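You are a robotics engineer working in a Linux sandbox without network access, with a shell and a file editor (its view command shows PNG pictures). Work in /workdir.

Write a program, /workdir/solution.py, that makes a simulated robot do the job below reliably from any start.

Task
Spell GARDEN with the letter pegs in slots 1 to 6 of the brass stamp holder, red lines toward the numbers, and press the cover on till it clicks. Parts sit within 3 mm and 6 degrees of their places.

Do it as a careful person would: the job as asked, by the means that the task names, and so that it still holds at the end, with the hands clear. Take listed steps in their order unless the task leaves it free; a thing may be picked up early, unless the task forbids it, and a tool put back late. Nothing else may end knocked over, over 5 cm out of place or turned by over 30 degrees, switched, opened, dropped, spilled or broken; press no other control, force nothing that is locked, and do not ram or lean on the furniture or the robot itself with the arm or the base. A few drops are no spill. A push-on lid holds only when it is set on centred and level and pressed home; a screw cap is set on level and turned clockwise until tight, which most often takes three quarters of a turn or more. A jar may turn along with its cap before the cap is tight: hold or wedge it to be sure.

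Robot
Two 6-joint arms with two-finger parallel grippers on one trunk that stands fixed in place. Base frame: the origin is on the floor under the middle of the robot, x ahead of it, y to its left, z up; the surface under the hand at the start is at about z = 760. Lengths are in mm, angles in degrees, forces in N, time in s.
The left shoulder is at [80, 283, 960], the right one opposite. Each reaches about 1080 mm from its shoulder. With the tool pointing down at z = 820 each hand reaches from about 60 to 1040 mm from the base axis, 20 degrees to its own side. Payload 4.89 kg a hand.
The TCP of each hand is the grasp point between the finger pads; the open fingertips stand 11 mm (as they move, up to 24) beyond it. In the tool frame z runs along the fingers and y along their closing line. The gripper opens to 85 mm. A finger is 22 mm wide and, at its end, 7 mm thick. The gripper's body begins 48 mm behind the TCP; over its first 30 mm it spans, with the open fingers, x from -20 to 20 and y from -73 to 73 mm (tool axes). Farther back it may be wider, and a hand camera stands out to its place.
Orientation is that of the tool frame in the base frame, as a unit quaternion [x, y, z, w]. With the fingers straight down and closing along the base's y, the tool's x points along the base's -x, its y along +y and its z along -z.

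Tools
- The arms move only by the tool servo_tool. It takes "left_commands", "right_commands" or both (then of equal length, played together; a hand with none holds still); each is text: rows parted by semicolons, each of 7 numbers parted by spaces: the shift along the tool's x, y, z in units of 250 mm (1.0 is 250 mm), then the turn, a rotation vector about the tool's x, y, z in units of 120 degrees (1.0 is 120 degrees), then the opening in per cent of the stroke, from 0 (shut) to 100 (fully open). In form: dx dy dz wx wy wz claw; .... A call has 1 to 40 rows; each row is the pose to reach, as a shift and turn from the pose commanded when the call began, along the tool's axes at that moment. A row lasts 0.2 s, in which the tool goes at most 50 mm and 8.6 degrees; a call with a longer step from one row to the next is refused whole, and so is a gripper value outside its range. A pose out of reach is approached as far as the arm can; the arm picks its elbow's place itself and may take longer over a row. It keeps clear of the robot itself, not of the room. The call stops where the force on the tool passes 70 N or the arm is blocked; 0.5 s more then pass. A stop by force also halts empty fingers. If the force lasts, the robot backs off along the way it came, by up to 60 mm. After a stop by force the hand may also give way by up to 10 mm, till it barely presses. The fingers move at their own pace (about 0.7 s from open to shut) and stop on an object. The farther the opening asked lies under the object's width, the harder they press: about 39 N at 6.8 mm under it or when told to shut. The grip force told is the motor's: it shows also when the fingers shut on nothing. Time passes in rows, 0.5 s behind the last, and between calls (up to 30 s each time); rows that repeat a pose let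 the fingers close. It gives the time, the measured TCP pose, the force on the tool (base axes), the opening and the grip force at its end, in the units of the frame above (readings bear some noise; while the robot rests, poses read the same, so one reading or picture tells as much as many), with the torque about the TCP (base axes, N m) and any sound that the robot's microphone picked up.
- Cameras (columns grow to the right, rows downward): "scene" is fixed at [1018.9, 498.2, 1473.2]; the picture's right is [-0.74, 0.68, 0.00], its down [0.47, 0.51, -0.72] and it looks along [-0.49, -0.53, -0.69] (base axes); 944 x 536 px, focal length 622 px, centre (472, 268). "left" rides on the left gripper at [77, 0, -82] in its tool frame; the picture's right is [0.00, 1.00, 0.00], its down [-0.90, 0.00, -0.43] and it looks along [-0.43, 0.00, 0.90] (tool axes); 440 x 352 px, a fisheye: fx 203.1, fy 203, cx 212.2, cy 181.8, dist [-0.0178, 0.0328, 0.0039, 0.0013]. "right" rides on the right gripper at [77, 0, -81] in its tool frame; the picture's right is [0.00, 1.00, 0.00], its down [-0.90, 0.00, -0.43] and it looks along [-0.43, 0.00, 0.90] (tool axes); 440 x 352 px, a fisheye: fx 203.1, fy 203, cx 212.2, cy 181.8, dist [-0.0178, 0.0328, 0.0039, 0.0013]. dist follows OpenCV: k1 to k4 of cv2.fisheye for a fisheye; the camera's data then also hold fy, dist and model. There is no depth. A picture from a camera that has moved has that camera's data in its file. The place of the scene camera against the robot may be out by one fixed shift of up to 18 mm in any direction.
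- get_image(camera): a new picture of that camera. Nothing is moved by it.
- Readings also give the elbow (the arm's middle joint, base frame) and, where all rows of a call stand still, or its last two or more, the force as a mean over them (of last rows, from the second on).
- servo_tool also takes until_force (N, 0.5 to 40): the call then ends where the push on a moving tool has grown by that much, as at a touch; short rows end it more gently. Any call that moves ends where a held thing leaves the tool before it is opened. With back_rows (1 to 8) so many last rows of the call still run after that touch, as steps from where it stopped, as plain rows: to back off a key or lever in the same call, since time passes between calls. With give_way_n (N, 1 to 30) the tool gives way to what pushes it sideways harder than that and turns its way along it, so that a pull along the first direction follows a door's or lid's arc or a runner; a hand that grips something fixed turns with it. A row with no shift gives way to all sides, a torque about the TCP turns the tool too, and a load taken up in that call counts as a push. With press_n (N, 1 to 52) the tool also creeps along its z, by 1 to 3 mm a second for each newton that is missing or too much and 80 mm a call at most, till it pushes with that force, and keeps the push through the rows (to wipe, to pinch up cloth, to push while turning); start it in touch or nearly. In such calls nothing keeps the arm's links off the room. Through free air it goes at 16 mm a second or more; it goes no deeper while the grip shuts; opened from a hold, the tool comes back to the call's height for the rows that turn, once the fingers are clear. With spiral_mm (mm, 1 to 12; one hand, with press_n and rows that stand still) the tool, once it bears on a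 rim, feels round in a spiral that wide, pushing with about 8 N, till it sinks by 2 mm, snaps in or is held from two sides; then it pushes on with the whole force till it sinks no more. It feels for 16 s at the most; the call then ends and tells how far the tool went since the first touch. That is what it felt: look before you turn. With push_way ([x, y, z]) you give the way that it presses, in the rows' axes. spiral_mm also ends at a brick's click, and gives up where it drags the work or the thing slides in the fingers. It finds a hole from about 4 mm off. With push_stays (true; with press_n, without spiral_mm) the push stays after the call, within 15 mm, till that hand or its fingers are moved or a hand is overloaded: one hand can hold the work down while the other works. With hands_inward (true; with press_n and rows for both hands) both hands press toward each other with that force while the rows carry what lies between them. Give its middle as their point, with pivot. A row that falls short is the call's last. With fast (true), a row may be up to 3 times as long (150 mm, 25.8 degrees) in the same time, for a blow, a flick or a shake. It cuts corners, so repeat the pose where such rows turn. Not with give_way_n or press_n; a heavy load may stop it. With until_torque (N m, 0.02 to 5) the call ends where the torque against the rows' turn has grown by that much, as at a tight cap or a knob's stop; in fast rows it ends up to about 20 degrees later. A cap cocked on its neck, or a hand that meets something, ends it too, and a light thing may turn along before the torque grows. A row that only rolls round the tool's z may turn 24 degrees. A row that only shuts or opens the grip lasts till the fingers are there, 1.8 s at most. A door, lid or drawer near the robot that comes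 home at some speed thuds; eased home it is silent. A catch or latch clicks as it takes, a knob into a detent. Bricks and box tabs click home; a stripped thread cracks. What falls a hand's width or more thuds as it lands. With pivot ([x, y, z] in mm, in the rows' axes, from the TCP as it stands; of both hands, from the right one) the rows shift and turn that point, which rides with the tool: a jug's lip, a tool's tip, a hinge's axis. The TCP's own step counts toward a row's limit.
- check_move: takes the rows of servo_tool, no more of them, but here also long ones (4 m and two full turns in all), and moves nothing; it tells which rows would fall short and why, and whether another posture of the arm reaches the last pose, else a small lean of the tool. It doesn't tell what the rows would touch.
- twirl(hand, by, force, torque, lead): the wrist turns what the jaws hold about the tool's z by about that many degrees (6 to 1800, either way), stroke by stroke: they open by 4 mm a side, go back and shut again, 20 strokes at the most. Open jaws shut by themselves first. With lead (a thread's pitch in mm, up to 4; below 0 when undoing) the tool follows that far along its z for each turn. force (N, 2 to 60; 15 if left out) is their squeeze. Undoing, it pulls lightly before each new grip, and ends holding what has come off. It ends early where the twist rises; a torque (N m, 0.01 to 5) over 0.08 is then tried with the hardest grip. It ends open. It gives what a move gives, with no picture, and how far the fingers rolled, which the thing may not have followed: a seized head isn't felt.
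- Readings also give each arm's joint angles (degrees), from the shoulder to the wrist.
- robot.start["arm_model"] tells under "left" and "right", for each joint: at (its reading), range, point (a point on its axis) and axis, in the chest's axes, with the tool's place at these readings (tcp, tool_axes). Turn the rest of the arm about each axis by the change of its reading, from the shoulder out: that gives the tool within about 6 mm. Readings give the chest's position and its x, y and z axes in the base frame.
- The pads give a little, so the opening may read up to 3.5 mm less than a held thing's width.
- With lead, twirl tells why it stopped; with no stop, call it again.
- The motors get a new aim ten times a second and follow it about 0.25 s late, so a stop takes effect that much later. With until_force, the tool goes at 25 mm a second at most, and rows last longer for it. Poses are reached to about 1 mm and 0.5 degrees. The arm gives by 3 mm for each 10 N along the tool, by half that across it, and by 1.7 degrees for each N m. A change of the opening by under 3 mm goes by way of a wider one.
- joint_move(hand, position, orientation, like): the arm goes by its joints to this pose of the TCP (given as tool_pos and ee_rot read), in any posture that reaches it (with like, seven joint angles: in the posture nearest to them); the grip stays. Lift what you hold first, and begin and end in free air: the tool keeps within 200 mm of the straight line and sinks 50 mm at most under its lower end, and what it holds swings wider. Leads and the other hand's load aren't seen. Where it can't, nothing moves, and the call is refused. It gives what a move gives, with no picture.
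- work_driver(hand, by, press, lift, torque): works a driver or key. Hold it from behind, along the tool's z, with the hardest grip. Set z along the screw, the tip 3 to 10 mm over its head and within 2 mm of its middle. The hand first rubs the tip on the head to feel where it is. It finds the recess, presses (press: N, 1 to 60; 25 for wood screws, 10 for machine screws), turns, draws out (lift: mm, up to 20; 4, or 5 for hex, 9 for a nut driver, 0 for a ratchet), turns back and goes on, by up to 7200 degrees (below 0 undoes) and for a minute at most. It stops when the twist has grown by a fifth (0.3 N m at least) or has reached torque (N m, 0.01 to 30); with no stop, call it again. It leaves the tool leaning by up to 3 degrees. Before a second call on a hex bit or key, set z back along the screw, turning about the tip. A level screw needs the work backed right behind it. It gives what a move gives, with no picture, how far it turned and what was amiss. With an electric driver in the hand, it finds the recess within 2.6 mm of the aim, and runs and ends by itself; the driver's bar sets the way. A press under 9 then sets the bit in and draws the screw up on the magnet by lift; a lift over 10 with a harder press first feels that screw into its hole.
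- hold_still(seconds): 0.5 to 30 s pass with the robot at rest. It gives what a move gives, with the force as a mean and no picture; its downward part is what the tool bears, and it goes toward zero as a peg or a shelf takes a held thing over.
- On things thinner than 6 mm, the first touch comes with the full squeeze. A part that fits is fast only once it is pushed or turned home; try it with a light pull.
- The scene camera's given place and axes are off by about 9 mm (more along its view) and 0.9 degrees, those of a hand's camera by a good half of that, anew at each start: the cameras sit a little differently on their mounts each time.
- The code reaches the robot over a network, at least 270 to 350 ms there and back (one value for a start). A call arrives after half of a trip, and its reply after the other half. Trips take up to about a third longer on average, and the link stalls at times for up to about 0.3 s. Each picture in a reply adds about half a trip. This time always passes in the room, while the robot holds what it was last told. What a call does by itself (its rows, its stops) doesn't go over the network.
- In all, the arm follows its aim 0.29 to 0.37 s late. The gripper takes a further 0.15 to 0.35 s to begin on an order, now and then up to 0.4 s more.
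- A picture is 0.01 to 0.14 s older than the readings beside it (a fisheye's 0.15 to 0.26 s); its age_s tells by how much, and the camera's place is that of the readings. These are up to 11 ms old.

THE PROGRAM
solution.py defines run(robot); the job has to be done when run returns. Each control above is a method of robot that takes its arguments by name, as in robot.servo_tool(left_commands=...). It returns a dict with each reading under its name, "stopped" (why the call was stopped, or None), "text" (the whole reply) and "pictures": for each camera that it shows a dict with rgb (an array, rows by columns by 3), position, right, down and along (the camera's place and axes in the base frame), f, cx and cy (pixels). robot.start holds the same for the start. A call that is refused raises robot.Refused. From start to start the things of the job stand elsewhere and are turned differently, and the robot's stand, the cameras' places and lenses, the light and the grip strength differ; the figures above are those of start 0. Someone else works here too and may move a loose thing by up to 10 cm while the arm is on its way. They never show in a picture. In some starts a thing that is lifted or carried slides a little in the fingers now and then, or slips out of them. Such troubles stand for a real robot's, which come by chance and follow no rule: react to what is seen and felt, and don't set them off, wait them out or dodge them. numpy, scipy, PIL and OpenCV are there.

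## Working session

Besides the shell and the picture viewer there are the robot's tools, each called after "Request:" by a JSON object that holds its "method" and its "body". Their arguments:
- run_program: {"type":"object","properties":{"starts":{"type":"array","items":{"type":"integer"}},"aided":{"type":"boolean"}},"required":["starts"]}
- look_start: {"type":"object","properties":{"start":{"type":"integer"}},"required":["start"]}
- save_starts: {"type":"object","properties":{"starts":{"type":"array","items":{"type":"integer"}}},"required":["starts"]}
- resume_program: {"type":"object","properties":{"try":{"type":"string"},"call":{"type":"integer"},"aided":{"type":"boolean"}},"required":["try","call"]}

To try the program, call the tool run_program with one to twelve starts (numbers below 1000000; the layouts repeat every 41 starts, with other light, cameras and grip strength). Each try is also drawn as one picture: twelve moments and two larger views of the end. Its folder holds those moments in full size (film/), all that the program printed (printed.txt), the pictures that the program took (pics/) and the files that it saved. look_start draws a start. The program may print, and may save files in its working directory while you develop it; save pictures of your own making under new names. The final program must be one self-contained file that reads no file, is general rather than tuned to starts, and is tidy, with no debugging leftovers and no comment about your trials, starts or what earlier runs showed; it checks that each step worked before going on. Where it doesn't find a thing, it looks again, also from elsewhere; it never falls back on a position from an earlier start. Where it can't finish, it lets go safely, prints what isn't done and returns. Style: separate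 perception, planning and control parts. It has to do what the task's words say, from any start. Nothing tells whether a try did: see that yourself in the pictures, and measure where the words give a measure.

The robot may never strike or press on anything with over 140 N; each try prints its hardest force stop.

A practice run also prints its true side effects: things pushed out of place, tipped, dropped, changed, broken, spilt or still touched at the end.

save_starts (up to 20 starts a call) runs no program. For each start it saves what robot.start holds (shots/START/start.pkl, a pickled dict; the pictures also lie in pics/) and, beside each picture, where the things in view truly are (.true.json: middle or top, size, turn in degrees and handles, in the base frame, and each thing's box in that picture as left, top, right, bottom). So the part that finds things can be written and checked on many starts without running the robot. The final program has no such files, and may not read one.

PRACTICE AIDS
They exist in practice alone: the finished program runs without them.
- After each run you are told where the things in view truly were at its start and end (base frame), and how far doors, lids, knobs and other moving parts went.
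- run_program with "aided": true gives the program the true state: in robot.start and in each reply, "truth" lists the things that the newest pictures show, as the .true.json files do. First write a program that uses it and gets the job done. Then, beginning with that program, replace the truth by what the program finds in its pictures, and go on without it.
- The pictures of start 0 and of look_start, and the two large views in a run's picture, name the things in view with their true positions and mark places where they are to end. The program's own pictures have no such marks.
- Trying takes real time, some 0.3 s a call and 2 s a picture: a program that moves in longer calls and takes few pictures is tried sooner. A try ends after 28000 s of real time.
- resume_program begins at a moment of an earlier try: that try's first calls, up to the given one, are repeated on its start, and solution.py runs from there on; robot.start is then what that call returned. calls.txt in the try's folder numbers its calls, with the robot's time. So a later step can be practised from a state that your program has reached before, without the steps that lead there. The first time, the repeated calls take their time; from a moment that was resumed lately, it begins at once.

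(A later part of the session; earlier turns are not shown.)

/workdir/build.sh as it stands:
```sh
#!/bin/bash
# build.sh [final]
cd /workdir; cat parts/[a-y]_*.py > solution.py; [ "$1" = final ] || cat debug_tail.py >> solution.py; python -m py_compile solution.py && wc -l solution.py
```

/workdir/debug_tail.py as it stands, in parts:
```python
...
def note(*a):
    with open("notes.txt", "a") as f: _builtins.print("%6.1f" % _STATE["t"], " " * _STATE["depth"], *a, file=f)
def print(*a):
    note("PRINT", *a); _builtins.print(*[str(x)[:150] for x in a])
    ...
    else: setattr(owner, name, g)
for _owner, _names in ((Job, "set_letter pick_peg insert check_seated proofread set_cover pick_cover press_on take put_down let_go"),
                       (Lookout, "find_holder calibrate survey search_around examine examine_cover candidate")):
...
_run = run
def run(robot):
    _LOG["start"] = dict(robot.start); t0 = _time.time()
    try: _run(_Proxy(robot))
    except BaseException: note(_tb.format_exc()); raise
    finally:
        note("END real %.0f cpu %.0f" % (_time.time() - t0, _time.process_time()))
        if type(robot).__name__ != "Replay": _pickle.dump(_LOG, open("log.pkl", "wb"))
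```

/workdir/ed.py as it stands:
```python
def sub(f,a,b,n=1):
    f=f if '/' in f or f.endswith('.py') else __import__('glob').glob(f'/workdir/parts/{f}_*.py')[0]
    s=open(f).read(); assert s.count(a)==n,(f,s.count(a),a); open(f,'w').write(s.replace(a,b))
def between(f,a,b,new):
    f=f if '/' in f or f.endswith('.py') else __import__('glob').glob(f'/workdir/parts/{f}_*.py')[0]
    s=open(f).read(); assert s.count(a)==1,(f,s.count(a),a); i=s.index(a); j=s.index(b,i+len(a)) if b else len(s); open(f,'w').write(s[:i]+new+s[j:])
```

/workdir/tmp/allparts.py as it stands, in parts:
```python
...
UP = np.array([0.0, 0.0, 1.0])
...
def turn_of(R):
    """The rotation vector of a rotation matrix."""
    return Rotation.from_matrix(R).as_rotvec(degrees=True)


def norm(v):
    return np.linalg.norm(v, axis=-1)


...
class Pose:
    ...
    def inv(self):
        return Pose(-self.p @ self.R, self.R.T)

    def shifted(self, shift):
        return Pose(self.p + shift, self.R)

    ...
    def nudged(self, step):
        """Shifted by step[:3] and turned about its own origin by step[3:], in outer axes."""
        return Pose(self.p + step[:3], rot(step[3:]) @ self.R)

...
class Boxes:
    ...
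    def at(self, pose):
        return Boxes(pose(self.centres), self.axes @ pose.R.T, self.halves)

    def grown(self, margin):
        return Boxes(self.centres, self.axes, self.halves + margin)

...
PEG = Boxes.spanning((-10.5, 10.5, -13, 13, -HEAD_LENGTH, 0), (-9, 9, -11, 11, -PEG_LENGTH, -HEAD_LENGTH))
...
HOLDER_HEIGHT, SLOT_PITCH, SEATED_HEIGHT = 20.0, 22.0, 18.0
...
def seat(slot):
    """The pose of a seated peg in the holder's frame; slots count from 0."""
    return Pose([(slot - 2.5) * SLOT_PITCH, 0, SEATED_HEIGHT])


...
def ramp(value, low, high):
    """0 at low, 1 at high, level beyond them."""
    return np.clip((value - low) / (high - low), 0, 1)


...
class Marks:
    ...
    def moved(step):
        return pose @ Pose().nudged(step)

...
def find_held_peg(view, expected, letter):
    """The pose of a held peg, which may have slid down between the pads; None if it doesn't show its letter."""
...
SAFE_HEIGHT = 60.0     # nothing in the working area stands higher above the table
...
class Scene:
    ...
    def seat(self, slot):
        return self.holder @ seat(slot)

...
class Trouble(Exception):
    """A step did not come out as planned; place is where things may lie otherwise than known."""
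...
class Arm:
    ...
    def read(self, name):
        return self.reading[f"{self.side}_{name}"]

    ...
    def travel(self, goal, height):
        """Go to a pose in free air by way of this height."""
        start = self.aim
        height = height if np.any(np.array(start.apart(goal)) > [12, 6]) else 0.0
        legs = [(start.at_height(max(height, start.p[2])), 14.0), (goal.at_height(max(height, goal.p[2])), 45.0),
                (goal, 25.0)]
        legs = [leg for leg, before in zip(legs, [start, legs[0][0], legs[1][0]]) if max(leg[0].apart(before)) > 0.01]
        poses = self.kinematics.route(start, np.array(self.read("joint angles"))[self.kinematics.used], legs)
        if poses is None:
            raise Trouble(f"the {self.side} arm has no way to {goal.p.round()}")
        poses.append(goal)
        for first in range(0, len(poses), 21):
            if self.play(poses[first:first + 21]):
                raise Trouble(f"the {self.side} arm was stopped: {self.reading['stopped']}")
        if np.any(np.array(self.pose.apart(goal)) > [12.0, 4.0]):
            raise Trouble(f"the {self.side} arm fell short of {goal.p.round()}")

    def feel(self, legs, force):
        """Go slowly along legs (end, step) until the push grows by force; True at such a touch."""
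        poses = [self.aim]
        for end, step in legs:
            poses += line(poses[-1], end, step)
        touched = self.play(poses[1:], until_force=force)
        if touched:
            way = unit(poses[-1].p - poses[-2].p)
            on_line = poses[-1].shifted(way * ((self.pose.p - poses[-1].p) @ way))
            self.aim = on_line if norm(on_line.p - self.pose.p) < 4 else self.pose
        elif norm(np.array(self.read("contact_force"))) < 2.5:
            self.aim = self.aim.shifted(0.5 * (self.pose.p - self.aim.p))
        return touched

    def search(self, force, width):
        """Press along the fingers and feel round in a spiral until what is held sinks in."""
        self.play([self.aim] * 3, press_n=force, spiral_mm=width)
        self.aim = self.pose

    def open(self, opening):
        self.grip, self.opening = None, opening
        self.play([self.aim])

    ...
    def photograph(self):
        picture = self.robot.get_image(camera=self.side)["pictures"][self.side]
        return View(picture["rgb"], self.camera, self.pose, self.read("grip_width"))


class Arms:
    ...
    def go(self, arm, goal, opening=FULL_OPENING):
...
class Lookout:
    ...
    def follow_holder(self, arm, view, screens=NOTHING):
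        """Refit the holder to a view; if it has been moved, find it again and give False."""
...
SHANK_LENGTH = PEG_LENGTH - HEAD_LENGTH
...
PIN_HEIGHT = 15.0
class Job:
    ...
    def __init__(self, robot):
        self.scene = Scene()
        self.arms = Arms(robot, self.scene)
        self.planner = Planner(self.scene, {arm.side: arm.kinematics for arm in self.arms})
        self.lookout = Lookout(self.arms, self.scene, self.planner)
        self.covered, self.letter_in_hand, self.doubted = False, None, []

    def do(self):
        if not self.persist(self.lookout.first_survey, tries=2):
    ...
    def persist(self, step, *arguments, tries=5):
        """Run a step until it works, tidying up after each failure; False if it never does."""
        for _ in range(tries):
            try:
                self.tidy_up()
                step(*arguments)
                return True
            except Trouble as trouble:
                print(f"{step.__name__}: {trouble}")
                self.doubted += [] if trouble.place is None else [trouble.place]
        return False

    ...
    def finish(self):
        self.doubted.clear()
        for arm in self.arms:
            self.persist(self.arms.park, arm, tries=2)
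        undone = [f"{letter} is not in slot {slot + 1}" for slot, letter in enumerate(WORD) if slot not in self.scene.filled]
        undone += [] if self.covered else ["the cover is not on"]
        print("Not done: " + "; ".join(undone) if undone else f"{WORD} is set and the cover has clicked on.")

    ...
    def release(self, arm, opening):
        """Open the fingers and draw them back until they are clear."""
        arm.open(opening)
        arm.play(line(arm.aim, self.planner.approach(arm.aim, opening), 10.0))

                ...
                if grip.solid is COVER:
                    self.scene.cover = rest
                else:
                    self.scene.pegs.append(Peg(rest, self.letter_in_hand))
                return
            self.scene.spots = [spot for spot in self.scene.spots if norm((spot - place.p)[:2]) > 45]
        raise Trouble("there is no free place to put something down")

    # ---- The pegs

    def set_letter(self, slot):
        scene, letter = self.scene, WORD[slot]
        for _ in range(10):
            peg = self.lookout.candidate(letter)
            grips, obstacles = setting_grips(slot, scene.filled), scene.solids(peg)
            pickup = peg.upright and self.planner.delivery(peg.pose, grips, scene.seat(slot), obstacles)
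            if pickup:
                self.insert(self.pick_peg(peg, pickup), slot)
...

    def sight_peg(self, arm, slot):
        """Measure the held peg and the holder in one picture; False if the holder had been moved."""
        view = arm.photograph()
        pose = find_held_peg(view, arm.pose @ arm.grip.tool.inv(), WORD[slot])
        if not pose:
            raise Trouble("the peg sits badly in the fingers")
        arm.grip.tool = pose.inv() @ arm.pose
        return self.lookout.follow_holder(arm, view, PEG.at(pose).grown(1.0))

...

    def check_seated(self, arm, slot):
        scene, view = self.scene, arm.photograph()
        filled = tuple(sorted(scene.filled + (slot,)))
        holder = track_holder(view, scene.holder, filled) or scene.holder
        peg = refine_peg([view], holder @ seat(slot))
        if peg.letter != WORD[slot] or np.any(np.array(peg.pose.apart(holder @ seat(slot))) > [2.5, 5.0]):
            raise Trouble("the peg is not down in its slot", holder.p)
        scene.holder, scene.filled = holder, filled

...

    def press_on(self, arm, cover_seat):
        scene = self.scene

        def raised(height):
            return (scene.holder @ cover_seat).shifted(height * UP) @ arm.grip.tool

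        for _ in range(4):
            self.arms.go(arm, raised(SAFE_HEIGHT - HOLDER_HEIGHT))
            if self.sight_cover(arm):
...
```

```bash
cd /workdir && python - <<'EOF'
from ed import *
sub('g','''            raise Trouble(f"the {self.side} arm fell short of {goal.p.round()}")
''','''            raise Trouble(f"the {self.side} arm fell short of {goal.p.round()}")
        self.trim(0.4 + 0.4 * ramp(norm(goal.p - start.p), 50, 300))

    def trim(self, share):
        """Rows are relative, so that small errors add up: draw the aim toward the measured pose."""
        self.aim = self.aim.nudged(share * np.r_[self.pose.p - self.aim.p, 0.5 * turn_of(self.pose.R @ self.aim.R.T)])
''')
sub('g','''            self.aim = self.aim.shifted(0.5 * (self.pose.p - self.aim.p))
''','''            self.trim(0.5)
''')
between('h','    def sight_peg(','    def check_seated(','''    def sight_peg(self, arm):
        """Measure the held peg and the holder in one picture; False if the holder had been moved."""
        view = arm.photograph()
        pose = find_held_peg(view, arm.pose @ arm.grip.tool.inv(), self.letter_in_hand)
        if not pose:
            raise Trouble("the peg sits badly in the fingers")
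        arm.grip.tool = pose.inv() @ arm.pose
        return self.lookout.follow_holder(arm, view, PEG.at(pose).grown(1.0))

    def insert(self, arm, slot):
        self.fit_in(arm, seat(slot), SHANK_LENGTH, self.sight_peg)
        self.release(arm, arm.grip.width + 8)
        self.check_seated(arm, slot)

''')
sub('h','''    # ---- The pegs
''','''    def above(self, arm, place, height):
        """The tool's pose that holds its load this high above a place in the holder's frame."""
        return (self.scene.holder @ place).shifted(height * UP) @ arm.grip.tool

    def fit_in(self, arm, place, depth, sight):
        """Lower the arm's load to a place in the holder's frame; for the last depth, slot or pins guide it."""
        def way(*legs):
            return [(self.above(arm, place, height), step) for height, step in legs]

        def left_to_go():
            return arm.pose.p[2] - self.above(arm, place, 0).p[2]

        for _ in range(4):
            self.arms.go(arm, self.above(arm, place, SAFE_HEIGHT - HOLDER_HEIGHT + place.p[2] - SEATED_HEIGHT + depth))
            if not sight(arm) or arm.feel(way((depth + 26, 4.0), (depth + 4, 4.0)), force=4) or not sight(arm):
                continue
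            arm.feel(way((depth + 2, 1.5), (depth - 5, 1.5), (-4, 3.0)), force=8)
            if abs(left_to_go() - depth) < 6:
                arm.search(force=10, width=4)
            if left_to_go() < depth - 6:
                return
        raise Trouble("the way into the holder is not free", self.scene.holder.p)

    # ---- The pegs
''')
between('h','    def press_on(','def run(robot)','''    def press_on(self, arm, place):
        """Set the cover on its pins and press, harder each time, until it clicks."""
        arm.sounds.clear()
        self.fit_in(arm, place, PIN_HEIGHT, self.sight_cover)
        for force in (12, 25, 40):
            arm.feel([(self.above(arm, place, -force / 3 - 5), 1.5)], force)
            if any("snap" in sound or "click" in sound for sound in arm.sounds):
                break
        else:
            if not arm.feel([(self.above(arm, place, PIN_HEIGHT + 4), 1.5)], force=5):
                raise Trouble("the cover does not click", self.scene.holder.p)
        self.release(arm, arm.grip.width + 16)


''')
sub('h','SAFE_HEIGHT - HOLDER_HEIGHT + place.p[2] - SEATED_HEIGHT + depth','SAFE_HEIGHT - HOLDER_HEIGHT + depth')
sub('h','''        self.covered, self.letter_in_hand, self.doubted = False, None, []
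''','''        self.covered, self.letter_in_hand, self.doubted = False, None, []
        self.patience = 12
''')
sub('h','''        for _ in range(tries):
            try:''','''        for _ in range(min(tries, self.patience)):
            try:''')
sub('h','''                print(f"{step.__name__}: {trouble}")
''','''                print(f"{step.__name__}: {trouble}")
                self.patience -= 1
''')
sub('h','''        self.doubted.clear()
''','''        self.doubted, self.patience = [], 4
''')
sub('debug_tail.py','press_on take put_down let_go','press_on take put_down fit_in')
EOF
./build.sh
```

```text
1867 solution.py
```

Request:
{"method": "run_program", "body": {"starts": [0,22,36,13], "aided": true}}

```text
start 0: the program ran to its end; ended at 684 s after 253 calls; force stops 0; side effects: none; picture: runs/013_start0/film.png
truly, at the start (base frame, mm): stamp holder middle [720.0, -21.0, 777.0], turned -105.0 degrees; letter g peg middle [828.0, 206.0, 773.0], turned -172.0 degrees; letter a peg middle [733.0, 104.0, 770.0], turned 60.0 degrees; letter r peg middle [641.0, -420.0, 778.0], turned 174.0 degrees; letter d peg middle [647.0, 323.0, 786.0], turned 104.0 degrees; letter e peg middle [628.0, 158.0, 786.0], turned -81.0 degrees; letter n peg middle [623.0, -198.0, 786.0], turned -52.0 degrees; clear cover middle [713.0, -245.0, 793.0], turned -93.0 degrees; letter t peg middle [671.0, 269.0, 786.0], turned 3.0 degrees; letter s peg middle [738.0, 245.0, 786.0], turned -176.0 degrees; first letter board middle [681.0, 238.0, 764.0], turned -81.0 degrees; letter b peg middle [613.0, -240.0, 786.0], turned 90.0 degrees; second letter board middle [668.0, -243.0, 764.0], turned -93.0 degrees
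truly, at the end (base frame, mm): stamp holder middle [650.0, 0.0, 777.0], turned -109.0 degrees; letter g peg middle [672.0, 51.0, 779.0], turned -109.0 degrees; letter a peg middle [664.0, 30.0, 779.0], turned -109.0 degrees; letter r peg middle [657.0, 9.0, 779.0], turned -110.0 degrees; letter d peg middle [650.0, -12.0, 779.0], turned -109.0 degrees; letter e peg middle [642.0, -33.0, 779.0], turned -109.0 degrees; letter n peg middle [635.0, -53.0, 779.0], turned -109.0 degrees; clear cover middle [653.0, -1.0, 805.0], turned -109.0 degrees; letter b peg middle [613.0, -240.0, 786.0], turned 90.0 degrees; letter t peg middle [671.0, 269.0, 786.0], turned 3.0 degrees; second letter board middle [668.0, -243.0, 764.0], turned -93.0 degrees; first letter board middle [681.0, 238.0, 764.0], turned -81.0 degrees; white tag middle [840.0, -610.0, 760.0], turned -96.0 degrees; letter s peg middle [738.0, 245.0, 786.0], turned -176.0 degrees
truly, parts that move: heat tool switch slides from 0 (shut) to 12 (open) mm: 0 at the start, 0 to 0 on the way, 0 at the end
proofread: the holder was moved
GARDEN is set and the cover has clicked on.

start 22: the program ran to its end; ended at 691 s after 279 calls; force stops 0; side effects: none; picture: runs/013_start22/film.png
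truly, at the start (base frame, mm): stamp holder middle [675.0, -81.0, 777.0], turned 137.0 degrees; letter g peg middle [645.0, 277.0, 786.0], turned -84.0 degrees; letter a peg middle [821.0, 232.0, 773.0], turned -169.0 degrees; letter r peg middle [605.0, -340.0, 786.0], turned 90.0 degrees; letter d peg middle [541.0, 110.0, 773.0], turned 93.0 degrees; letter e peg middle [707.0, 105.0, 786.0], turned 56.0 degrees; letter n peg middle [534.0, -193.0, 770.0], turned 174.0 degrees; clear cover middle [730.0, -309.0, 793.0], turned -85.0 degrees; letter t peg middle [680.0, 231.0, 786.0], turned -6.0 degrees; letter s peg middle [743.0, 197.0, 786.0], turned 175.0 degrees; first letter board middle [685.0, 199.0, 764.0], turned -90.0 degrees; letter b peg middle [625.0, -290.0, 786.0], turned 93.0 degrees; second letter board middle [680.0, -290.0, 764.0], turned -90.0 degrees
truly, at the end (base frame, mm): stamp holder middle [675.0, -81.0, 777.0], turned 138.0 degrees; letter g peg middle [714.0, -120.0, 779.0], turned 138.0 degrees; letter a peg middle [697.0, -105.0, 779.0], turned 138.0 degrees; letter r peg middle [681.0, -90.0, 779.0], turned 138.0 degrees; letter d peg middle [665.0, -75.0, 779.0], turned 138.0 degrees; letter e peg middle [648.0, -61.0, 779.0], turned 138.0 degrees; letter n peg middle [632.0, -46.0, 779.0], turned 138.0 degrees; clear cover middle [673.0, -83.0, 805.0], turned -42.0 degrees; letter b peg middle [625.0, -290.0, 786.0], turned 93.0 degrees; second letter board middle [680.0, -290.0, 764.0], turned -90.0 degrees; letter t peg middle [680.0, 231.0, 786.0], turned -6.0 degrees; white tag middle [840.0, -660.0, 760.0], turned -96.0 degrees; first letter board middle [685.0, 199.0, 764.0], turned -90.0 degrees
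GARDEN is set and the cover has clicked on.

start 36: the program ran to its end; ended at 402 s after 175 calls; force stops 0; side effects: none; picture: runs/013_start36/film.png
truly, at the start (base frame, mm): stamp holder middle [630.0, 35.0, 777.0], turned -100.0 degrees; letter g peg middle [713.0, 377.0, 786.0], turned -68.0 degrees; letter a peg middle [568.0, 360.0, 786.0], turned -158.0 degrees; letter r peg middle [603.0, -276.0, 786.0], turned -107.0 degrees; letter d peg middle [637.0, 262.0, 786.0], turned -99.0 degrees; letter e peg middle [697.0, 165.0, 778.0], turned 176.0 degrees; letter n peg middle [624.0, -74.0, 778.0], turned 88.0 degrees; clear cover middle [521.0, -84.0, 785.0], turned 86.0 degrees; letter t peg middle [643.0, 354.0, 786.0], turned -6.0 degrees; letter b peg middle [575.0, -190.0, 786.0], turned 93.0 degrees; letter s peg middle [706.0, 320.0, 786.0], turned 175.0 degrees; first letter board middle [648.0, 322.0, 764.0], turned -90.0 degrees; second letter board middle [630.0, -190.0, 764.0], turned -90.0 degrees; square acrylic block middle [802.0, -122.0, 770.0], turned -77.0 degrees; long lettering stamp middle [802.0, -122.0, 764.0], turned 103.0 degrees
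truly, at the end (base frame, mm): stamp holder middle [630.0, 35.0, 777.0], turned -100.0 degrees; letter g peg middle [642.0, 88.0, 779.0], turned -100.0 degrees; letter a peg middle [638.0, 67.0, 779.0], turned -100.0 degrees; letter r peg middle [635.0, 45.0, 779.0], turned -99.0 degrees; letter d peg middle [631.0, 23.0, 779.0], turned -100.0 degrees; letter e peg middle [628.0, 2.0, 779.0], turned -100.0 degrees; letter n peg middle [623.0, -20.0, 779.0], turned -100.0 degrees; clear cover middle [633.0, 34.0, 805.0], turned 80.0 degrees; letter t peg middle [643.0, 354.0, 786.0], turned -6.0 degrees; first letter board middle [648.0, 322.0, 764.0], turned -90.0 degrees; letter s peg middle [706.0, 320.0, 786.0], turned 175.0 degrees; white tag middle [790.0, -560.0, 760.0], turned -96.0 degrees; letter b peg middle [575.0, -190.0, 786.0], turned 93.0 degrees; second letter board middle [630.0, -190.0, 764.0], turned -90.0 degrees; heat tool switch middle [910.0, -571.0, 820.0], slid to 0.0 (shut 0.0, open 12.0)
truly, parts that move: heat tool switch slides from 0 (shut) to 12 (open) mm: 0 at the start, 0 to 0 on the way, 0 at the end
set_letter: the right hand lost what it held
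GARDEN is set and the cover has clicked on.

start 13: the program ran to its end; ended at 465 s after 187 calls; force stops 0; side effects: none; picture: runs/013_start13/film.png
truly, at the start (base frame, mm): stamp holder middle [624.0, 72.0, 777.0], turned -28.0 degrees; letter g peg middle [716.0, 244.0, 786.0], turned -67.0 degrees; letter a peg middle [477.0, 305.0, 770.0], turned -4.0 degrees; letter r peg middle [534.0, -107.0, 786.0], turned -146.0 degrees; letter d peg middle [569.0, 299.0, 786.0], turned -169.0 degrees; letter e peg middle [555.0, 471.0, 770.0], turned 78.0 degrees; letter n peg middle [649.0, -92.0, 786.0], turned -165.0 degrees; clear cover middle [651.0, -237.0, 789.0], turned 111.0 degrees; letter b peg middle [569.0, -156.0, 786.0], turned 96.0 degrees; letter t peg middle [621.0, 348.0, 786.0], turned -2.0 degrees; second letter board middle [624.0, -154.0, 764.0], turned -87.0 degrees; first letter board middle [628.0, 316.0, 764.0], turned -86.0 degrees; letter s peg middle [686.0, 319.0, 786.0], turned 179.0 degrees; square acrylic block middle [802.0, -72.0, 770.0], turned -77.0 degrees; long lettering stamp middle [802.0, -72.0, 764.0], turned 103.0 degrees; ink pad lid middle [864.0, -178.0, 766.0], turned -4.0 degrees
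truly, at the end (base frame, mm): stamp holder middle [624.0, 72.0, 777.0], turned -28.0 degrees; letter g peg middle [577.0, 100.0, 779.0], turned -28.0 degrees; letter a peg middle [597.0, 90.0, 779.0], turned -27.0 degrees; letter r peg middle [616.0, 80.0, 779.0], turned -27.0 degrees; letter d peg middle [636.0, 70.0, 779.0], turned -28.0 degrees; letter e peg middle [655.0, 59.0, 779.0], turned -28.0 degrees; letter n peg middle [674.0, 49.0, 779.0], turned -27.0 degrees; clear cover middle [626.0, 75.0, 805.0], turned 152.0 degrees; letter t peg middle [621.0, 348.0, 786.0], turned -2.0 degrees; first letter board middle [628.0, 316.0, 764.0], turned -86.0 degrees; letter s peg middle [686.0, 319.0, 786.0], turned 179.0 degrees; white tag middle [790.0, -510.0, 760.0], turned -96.0 degrees; letter b peg middle [569.0, -156.0, 786.0], turned 96.0 degrees; heat tool switch middle [910.0, -521.0, 820.0], slid to 0.0 (shut 0.0, open 12.0)
truly, parts that move: heat tool switch slides from 0 (shut) to 12 (open) mm: 0 at the start, 0 to 0 on the way, 0 at the end
GARDEN is set and the cover has clicked on.
```

View /workdir/runs/013_start0/film.png

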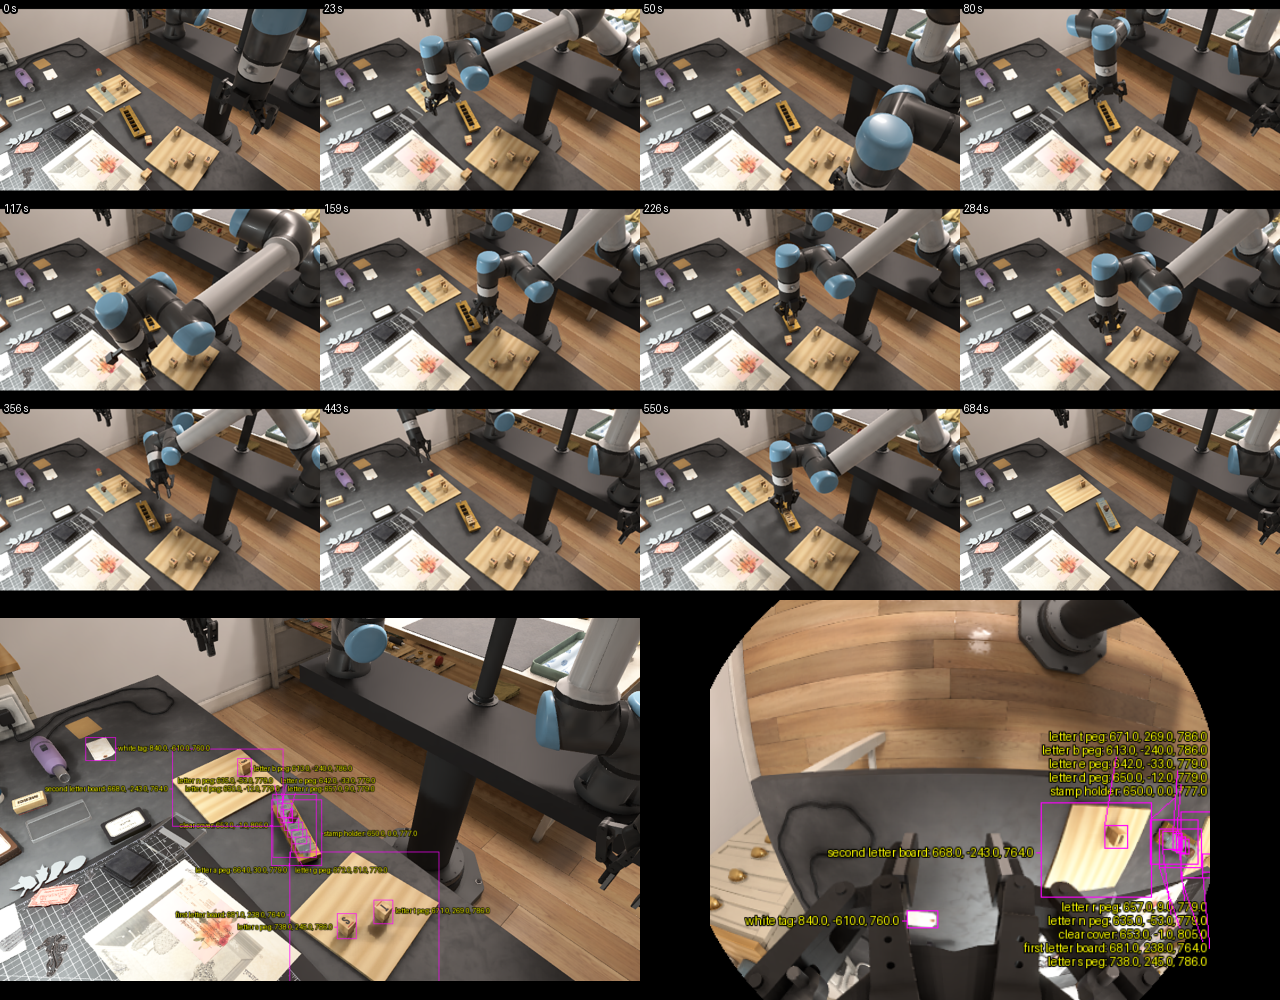

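```bash
cd /workdir && cat > rep.py <<'EOF'
"""short report of runs: python rep.py 013"""
import sys,glob,re
import numpy as np
for d in sorted(glob.glob(f'/workdir/runs/{sys.argv[1]}*')):
    try: L=open(d+'/notes.txt').read().split('\n')
    except FileNotFoundError: print(d,'no notes'); continue
    cnt=lambda s: sum(s in l for l in L)
    F=[np.linalg.norm(eval(re.search(r' F (\[.*?\])',l).group(1))) for l in L if ' F [' in l]
    print('==',d.split('/')[-1],[l.strip() for l in L if 'END' in l],'views',sum(bool(re.match(r'\s*[\d.]+\s+view\d',l)) for l in L),'takes',cnt('> take'),'exam',cnt('> examine '),'around',cnt('> search_around'),'survey',cnt('> survey'),'spiral',cnt('spiral_mm'),'maxF %.0f'%max(F,default=0))
    for l in L:
        if 'PRINT' in l and 'is set and' not in l or 'Error' in l: print('    ',' '.join(l.split())[:170])
    H=set(re.findall(r"heard: ([^']*)",' '.join(L)))
    if H!={'snap'}: print('     heard',H)
EOF
python rep.py 013; grep -n "until_force': 8\|until_force': 12" runs/013*/notes.txt | sed 's/runs.013_//; s/notes.txt//' | cut -c1-175
```

```text
== 013_start0 ['683.4  END real 796 cpu 23'] views 80 takes 13 exam 7 around 0 survey 0 spiral 1 maxF 15
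     633.3 PRINT proofread: the holder was moved
== 013_start13 ['464.4  END real 538 cpu 17'] views 60 takes 9 exam 2 around 0 survey 0 spiral 0 maxF 3
== 013_start22 ['691.2  END real 806 cpu 31'] views 98 takes 11 exam 8 around 0 survey 1 spiral 0 maxF 8
== 013_start36 ['402.2  END real 487 cpu 19'] views 60 takes 9 exam 1 around 1 survey 0 spiral 1 maxF 2
     311.6 PRINT set_letter: the right hand lost what it held
start0/:110: 229.9       . left 13 {'until_force': 8} [672.7  51.4 811.3] err [-0.07  0.23  4.57] F [-0.3, -0.4, 1.1] M [0.01, 0.02, 0.01] w 26.0 39.3 ['stopped in row 13 (lef
start0/:190: 383.1       . left 13 {'until_force': 8} [664.8  29.6 811.1] err [-0.26  0.09  3.98] F [0.8, -0.4, 0.7] M [0.02, 0.0, -0.01] w 26.0 38.4 ['stopped in row 13 (left
start0/:268: 515.6       . right 13 {'until_force': 8} [657.7   8.4 811.1] err [-0.08  0.58  3.8 ] F [-0.9, 0.3, 1.6] M [0.02, 0.03, -0.02] w 26.2 38.4 ['stopped in row 13 (ri
start0/:297: 550.0       . left 12 {'until_force': 8} [650.4 -12.8 812. ] err [0.03 0.09 4.07] F [-1.7, 1.1, 5.9] M [-0.01, 0.02, 0.0] w 25.9 38.9 []
start0/:326: 576.0       . left 13 {'until_force': 8} [643.  -33.6 811.4] err [-0.41 -0.2   4.12] F [0.3, 0.0, 1.0] M [0.0, -0.02, 0.03] w 26.0 38.8 ['stopped in row 13 (left 
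start0/:356: 607.5       . right 13 {'until_force': 8} [635.  -54.  830.8] err [-0.02  0.18 22.72] F [0.1, 0.5, 1.1] M [0.0, -0.01, -0.04] w 26.0 38.9 ['stopped in row 8 (righ
start0/:399: 672.8       . right 12 {'until_force': 8} [653.5  -1.4 834.8] err [ 0.53 -0.01  3.6 ] F [1.7, 1.4, 4.4] M [-0.12, 0.11, 0.03] w 23.3 38.7 ['heard: snap']
start0/:400: 674.7      . right 4 {'until_force': 12} [653.5  -1.4 834.7] err [ 0.53 -0.01  8.5 ] F [-0.8, 0.0, 14.7] M [-0.14, 0.14, 0.03] w 23.3 38.5 []
start13/:63: 128.6       . left 13 {'until_force': 8} [577.9  99.7 810.9] err [-0.   -0.39  4.01] F [-0.3, 0.8, 0.3] M [0.0, 0.03, 0.02] w 26.0 25.2 ['stopped in row 13 (left 
start13/:121: 227.4       . right 13 {'until_force': 8} [598.2  89.6 810.8] err [-0.74  0.89  3.36] F [-2.7, -1.0, 0.7] M [0.02, 0.1, -0.1] w 26.1 24.7 ['stopped in row 13 (ri
start13/:151: 259.1       . right 13 {'until_force': 8} [617.3  79.  811.5] err [-0.38  0.31  4.01] F [0.1, 0.4, 1.3] M [0.06, -0.01, 0.01] w 25.8 24.8 ['stopped in row 13 (ri
start13/:181: 291.6       . right 13 {'until_force': 8} [637.3  69.  811.5] err [-0.1   0.29  4.1 ] F [-0.8, 0.8, 0.8] M [0.04, 0.01, -0.02] w 26.0 24.7 ['stopped in row 13 (r
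start13/:231: 367.7       . left 13 {'until_force': 8} [656.6  58.1 811.3] err [-0.07 -0.62  3.82] F [1.0, 0.6, 1.2] M [0.0, 0.02, 0.02] w 26.0 25.2 ['stopped in row 13 (left 
start13/:261: 401.7       . right 13 {'until_force': 8} [674.8  48.8 811.6] err [-0.61  0.17  3.93] F [-0.6, 1.3, 0.9] M [0.07, 0.0, -0.04] w 25.8 24.7 ['stopped in row 13 (ri
start13/:292: 453.9       . right 12 {'until_force': 8} [625.8  75.3 834.8] err [0.86 0.51 3.68] F [0.5, -1.1, 0.8] M [-0.01, 0.01, -0.05] w 23.6 25.1 ['heard: snap', 'stopped
start13/:293: 456.0      . right 6 {'until_force': 12} [625.8  75.3 834.8] err [0.86 0.51 8.68] F [-1.0, -0.5, 1.1] M [-0.03, -0.02, 0.0] w 23.6 24.8 ['stopped in row 6 (right
start22/:64: 130.0       . left 13 {'until_force': 8} [ 714.3 -120.4  811.1] err [ 0.35 -0.22  4.53] F [0.7, -0.1, 1.3] M [0.0, -0.04, 0.01] w 25.9 33.7 ['stopped in row 13 (l
start22/:189: 403.1       . left 13 {'until_force': 8} [ 695.6 -103.6  811.3] err [ 0.09 -0.28  4.26] F [-0.3, 0.4, 1.5] M [-0.06, 0.0, -0.01] w 26.2 33.4 ['stopped in row 13 
start22/:218: 434.5       . right 13 {'until_force': 8} [679.7 -89.5 814.6] err [-0.14  0.3   4.51] F [0.5, -0.5, 0.9] M [-0.01, -0.01, 0.06] w 26.1 33.9 ['stopped in row 13 (
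start22/:271: 516.8       . left 13 {'until_force': 8} [663.5 -74.  811.3] err [ 0.38 -0.3   4.16] F [-2.8, 1.6, 7.1] M [-0.02, 0.03, -0.03] w 25.9 33.9 []
start22/:300: 544.5       . left 13 {'until_force': 8} [647.3 -59.5 810.9] err [ 0.19 -0.57  4.48] F [0.9, 0.6, 1.6] M [-0.03, -0.01, 0.01] w 25.7 33.6 ['stopped in row 13 (le
start22/:388: 634.3       . right 13 {'until_force': 8} [631.2 -44.8 812.2] err [ 0.6  -0.13  3.86] F [-0.6, -0.5, 1.1] M [-0.05, 0.0, -0.01] w 26.2 33.7 ['stopped in row 13 (
start22/:420: 681.7       . right 12 {'until_force': 8} [674.2 -80.9 834.3] err [-0.57  0.21  3.83] F [0.0, -0.2, 0.3] M [-0.04, -0.04, -0.09] w 23.8 33.8 ['heard: snap', 'sto
start22/:421: 683.6      . right 6 {'until_force': 12} [674.2 -80.9 834.3] err [-0.57  0.21  8.83] F [-1.2, 1.0, 1.8] M [-0.07, -0.03, -0.03] w 23.8 33.5 ['stopped in row 5 (r
start36/:63: 127.8       . left 13 {'until_force': 8} [642.   88.4 813. ] err [-1.03 -0.37  4.24] F [0.2, -0.2, 0.9] M [-0.03, -0.06, 0.06] w 26.2 27.0 ['stopped in row 13 (le
start36/:91: 154.0       . left 13 {'until_force': 8} [638.1  64.3 812.5] err [-0.19 -0.13  4.46] F [1.5, 1.2, 0.4] M [0.03, -0.02, 0.01] w 26.4 26.7 ['stopped in row 13 (left
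start36/:120: 183.8       . right 13 {'until_force': 8} [635.5  44.7 811.5] err [0.47 0.02 3.69] F [-1.3, 1.5, 0.0] M [0.06, -0.01, -0.03] w 25.9 27.0 ['stopped in row 13 (rig
start36/:150: 213.3       . left 13 {'until_force': 8} [630.8  22.7 827.5] err [-0.65  0.06 22.44] F [-0.4, 0.3, 1.9] M [0.06, 0.02, -0.02] w 25.9 26.9 ['stopped in row 9 (lef
start36/:182: 248.8       . left 13 {'until_force': 8} [628.1   1.7 809.5] err [0.19 0.2  4.04] F [0.3, -1.2, 0.3] M [-0.01, 0.0, 0.01] w 26.0 26.3 ['stopped in row 13 (left h
start36/:261: 342.8       . right 13 {'until_force': 8} [623.5 -22.4 808.4] err [-0.29  0.13  4.11] F [0.1, 0.8, 1.7] M [0.05, -0.02, 0.02] w 25.8 26.7 ['stopped in row 13 (ri
start36/:292: 389.6       . right 11 {'until_force': 8} [632.2  34.7 833.9] err [-0.34  0.25  3.75] F [-0.3, -0.6, 0.6] M [-0.01, 0.0, 0.01] w 23.6 26.9 ['heard: snap', 'stopp
start36/:293: 391.7      . right 6 {'until_force': 12} [632.3  34.7 833.9] err [-0.24  0.25  8.75] F [-0.6, 0.1, 0.2] M [-0.07, -0.1, 0.0] w 23.6 27.0 ['stopped in row 6 (righ
```

```bash
cd /workdir && grep -n "TRUE stamp holder" runs/013_start0/notes.txt | cut -c1-150; sed -n '335,385p' runs/013_start0/notes.txt | grep -v "letters_seated {}" | cut -c1-210; echo; sed -n '130,156p' runs/013_start36/notes.txt | cut -c1-210
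```

```text
8:  12.9       TRUE stamp holder [652.0, 1.0, 777.0] yaw -109.0 tilt 0 [760.0, 795.0]
            Pickup(right w26 open 33 cost 3.6 <[ 2.    0.   13.01] yaw -0.0 z[ 0.  0. -1.]>)]
 590.7    view67 right persist/set_letter/pick_peg [ 621.2 -199.7  843.7]
 590.7    < confirm_peg Peg(N mid [ 622.55 -197.57  786.72] yaw -51.0 z[0. 0. 1.] like 0.99 ev 1.04) cpu 0.1
 590.7    > take [right <[ 623.81 -199.12  818.23] yaw -51.0 z[ 0.  0. -1.]>]
 594.3       . right 9 {'until_force': 4} [ 624.9 -199.   818.2] err [ 1.09  0.12 -0.03] F [-0.4, -0.8, -0.5] M [0.02, 0.01, 0.0] w 33.6 0.0 []
 596.0         TRUE letter n peg [623.0, -197.0, 787.0] yaw -50.0 tilt 0 [768.0, 805.0]
 596.0       . right 1 {} [ 624.8 -199.   818.2] err [ 0.45  0.06 -0.02] F [0.3, -0.4, 0.0] M [-0.02, -0.02, 0.0] w 26.0 38.4 []
 596.0   < pick_peg right cpu 0.2
 596.0   > insert [right 5]
 596.0    > fit_in [right <[55.  0. 18.] yaw 0.0 z[0. 0. 1.]> 19.00]
 600.6         TRUE letter n peg [637.0, -52.0, 837.0] yaw -109.0 tilt 1 [818.0, 856.0]
 600.6     view68 right insert/fit_in/sight_peg [636.5 -54.3 870.8]
 600.6     < find_held_peg <[637.17 -51.81 856.95] yaw -108.9 z[ 0. -0.  1.]> cpu 0.0
 600.6     < track_holder <[652.08   0.44 780.22] yaw -106.5 z[0. 0. 1.]> cpu 0.0
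 604.3         TRUE letter n peg [637.0, -52.0, 801.0] yaw -107.0 tilt 1 [782.0, 820.0]
 604.3       . right 10 {'until_force': 4} [636.  -54.8 834.6] err [ 0.17 -0.06 -0.49] F [-0.7, 0.3, -0.2] M [-0.03, -0.04, 0.01] w 26.0 38.4 []
 604.3     view69 right insert/fit_in/sight_peg [636.  -54.8 834.6]
 604.3     < find_held_peg <[636.56 -52.29 820.74] yaw -106.7 z[ 0. -0.  1.]> cpu 0.0
 604.3     < track_holder <[650.61   1.22 780.22] yaw -105.9 z[0. 0. 1.]> cpu 0.0
 607.5         TRUE letter e peg [644.0, -31.0, 780.0] yaw -109.0 tilt 1 [761.0, 798.0]
 607.5         TRUE letter n peg [636.0, -51.0, 797.0] yaw -106.0 tilt 0 [779.0, 816.0]
 607.5       . right 13 {'until_force': 8} [635.  -54.  830.8] err [-0.02  0.18 22.72] F [0.1, 0.5, 1.1] M [0.0, -0.01, -0.04] w 26.0 38.9 ['stopped in row 8 (right hand): the force on the tool changed by as mu
 618.4         TRUE letter e peg [643.0, -32.0, 779.0] yaw -109.0 tilt 0 [761.0, 798.0]
 618.4         TRUE letter n peg [636.0, -53.0, 779.0] yaw -109.0 tilt 0 [761.0, 798.0]
 618.4       . right 3 {'press_n': 10, 'spiral_mm': 4} [634.8 -56.1 812.8] err [ -0.22  -1.92 -18.  ] F [-0.7, -0.3, 0.9] M [0.02, -0.03, -0.02] w 26.0 38.7 ['the right tool went since the first touch: [-0.6, -
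 620.1      . right 1 {} [634.8 -56.1 812.8] err [0. 0. 0.] F [-0.5, 0.8, -0.2] M [0.04, 0.0, 0.02] w 33.6 0.1 []
 622.0    > check_seated [right 5]
 622.0     view70 right set_letter/insert/check_seated [634.8 -55.9 843.6]
 622.0     < track_holder None cpu 0.0
 622.0  > proofread []
 629.4     . right 1 {} [695.7 -11.4 836.1] err [-0.11  0.35  0.81] F [0.1, 0.4, 0.6] M [0.01, 0.01, -0.02] w 85.0 0.1 []
 629.4   view71 right persist/proofread/look [695.7 -11.4 836.1]
 629.4   < track_holder None cpu 0.0
 629.4   > find_holder [right]
 633.3    view72 right find_holder/overviews/look [653.3   0.5 916. ]
 633.3     < letters_seated {0: np.float64(0.41854073094022326), 1: np.float64(0.3923069663637936), 2: np.float64(0.3640201151960545), 3: np.float64(0.4157881750359592), 4: np.float64(0.3595573852797937), 5: np
 633.3     < letters_seated {0: np.float64(0.9720113288333304), 1: np.float64(0.9853085661521505), 2: np.float64(0.973120920160878), 3: np.float64(0.9720777727794347), 4: np.float64(0.9792782412634039), 5: np.f
 633.3    < find_holder <[652.87  -1.39 780.22] yaw -109.6 z[0. 0. 1.]> cpu 0.2
 633.3  PRINT proofread: the holder was moved
 633.3  > proofread []
 637.3   view73 right persist/proofread/look [697.6 -17.8 835. ]
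 637.3   < track_holder <[654.1   -1.34 780.22] yaw -109.8 z[0. 0. 1.]> cpu 0.0
 637.3   < letters_seated {0: np.float64(0.9844453247417296), 1: np.float64(0.9914996914477568), 2: np.float64(0.9861953769161423), 3: np.float64(0.9848406732365648), 4: np.float64(0.9900734498151113), 5: np.fl
 637.3  > set_cover []
 637.3   > examine_cover []
 642.0    view74 right set_cover/examine_cover/look [ 730.7 -267.9  862.1]
 646.5    view75 right set_cover/examine_cover/look [ 704.  -245.7  883.9]
 650.8    view76 right set_cover/examine_cover/look [ 733.8 -224.3  861.2]
 650.8   > pick_cover [Pickup(right w24 open 36 cost 2.3 <[ 0.    0.   31.13] yaw 90.0 z[ 0.  0. -1.]>)]
 655.6    view77 right persist/set_cover/pick_cover [ 713.3 -244.8  847.8]
 655.6    > take [right <[ 713.32 -245.11  822.67] yaw 177.5 z[-0. -0. -1.]>]

            Pickup(left w26 open 38 cost 2.0 <[ 2.    0.   13.01] yaw -0.0 z[ 0.  0. -1.]>)]
 197.3    view33 left persist/set_letter/pick_peg [636.5 257.7 844. ]
 197.3    < confirm_peg Peg(D mid [636.76 261.93 786.12] yaw -99.2 z[0. 0. 1.] like 0.98 ev 1.27) cpu 0.1
 197.3    > take [left <[636.43 259.96 817.63] yaw -99.2 z[ 0.  0. -1.]>]
 200.7       . left 9 {'until_force': 4} [635.4 260.9 816.4] err [-1.03  0.94 -1.23] F [-1.0, 0.5, -0.4] M [0.03, 0.03, 0.01] w 37.9 0.0 []
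 202.5       . left 1 {} [635.6 261.1 816.9] err [-0.32  0.67 -0.12] F [-0.6, -0.2, 1.3] M [-0.01, 0.03, 0.02] w 25.9 27.1 []
 202.5   < pick_peg left cpu 0.2
 202.5   > insert [left 3]
 202.5    > fit_in [left <[11.  0. 18.] yaw 0.0 z[0. 0. 1.]> 19.00]
 206.7         TRUE letter d peg [633.0, 26.0, 838.0] yaw -100.0 tilt 0 [819.0, 857.0]
 206.7     view34 left insert/fit_in/sight_peg [633.3  24.3 868.4]
 206.7     < find_held_peg <[633.42  25.31 856.97] yaw -99.3 z[ 0. -0.  1.]> cpu 0.0
 206.7     < track_holder <[633.24  34.45 779.62] yaw -99.6 z[0. 0. 1.]> cpu 0.0
 210.2         TRUE letter d peg [631.0, 23.0, 802.0] yaw -100.0 tilt 0 [783.0, 821.0]
 210.2       . left 10 {'until_force': 4} [630.6  22.1 832.3] err [-0.66 -0.52  0.24] F [-0.7, -0.6, 0.9] M [-0.04, -0.02, -0.02] w 25.9 26.5 []
 210.2     view35 left insert/fit_in/sight_peg [630.6  22.1 832.3]
 210.2     < find_held_peg <[630.71  23.11 820.86] yaw -99.8 z[ 0. -0.  1.]> cpu 0.0
 210.2     < track_holder <[633.41  34.47 779.62] yaw -99.7 z[0. 0. 1.]> cpu 0.0
 213.3         TRUE letter r peg [635.0, 45.0, 780.0] yaw -99.0 tilt 2 [761.0, 799.0]
 213.3         TRUE letter d peg [631.0, 24.0, 797.0] yaw -100.0 tilt 0 [779.0, 816.0]
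 213.3       . left 13 {'until_force': 8} [630.8  22.7 827.5] err [-0.65  0.06 22.44] F [-0.4, 0.3, 1.9] M [0.06, 0.02, -0.02] w 25.9 26.9 ['stopped in row 9 (left hand): the force on the tool changed by as muc
 220.1         TRUE letter r peg [635.0, 45.0, 779.0] yaw -99.0 tilt 0 [761.0, 798.0]
 220.1         TRUE letter d peg [631.0, 23.0, 779.0] yaw -99.0 tilt 0 [761.0, 798.0]
 220.1       . left 3 {'press_n': 10, 'spiral_mm': 4} [630.9  21.8 809.3] err [ -0.55  -0.84 -18.2 ] F [0.3, 0.3, 1.2] M [-0.03, -0.04, -0.01] w 25.9 26.7 ['the left tool went since the first touch: [0.2, -0.7,
 221.7      . left 1 {} [630.9  21.8 809.2] err [ 0.   0.  -0.1] F [-0.4, -0.7, 0.0] M [-0.05, 0.02, -0.02] w 34.0 0.1 []
 223.5    > check_seated [left 3]
 223.5     view36 left set_letter/insert/check_seated [630.4  22.  843.2]
```

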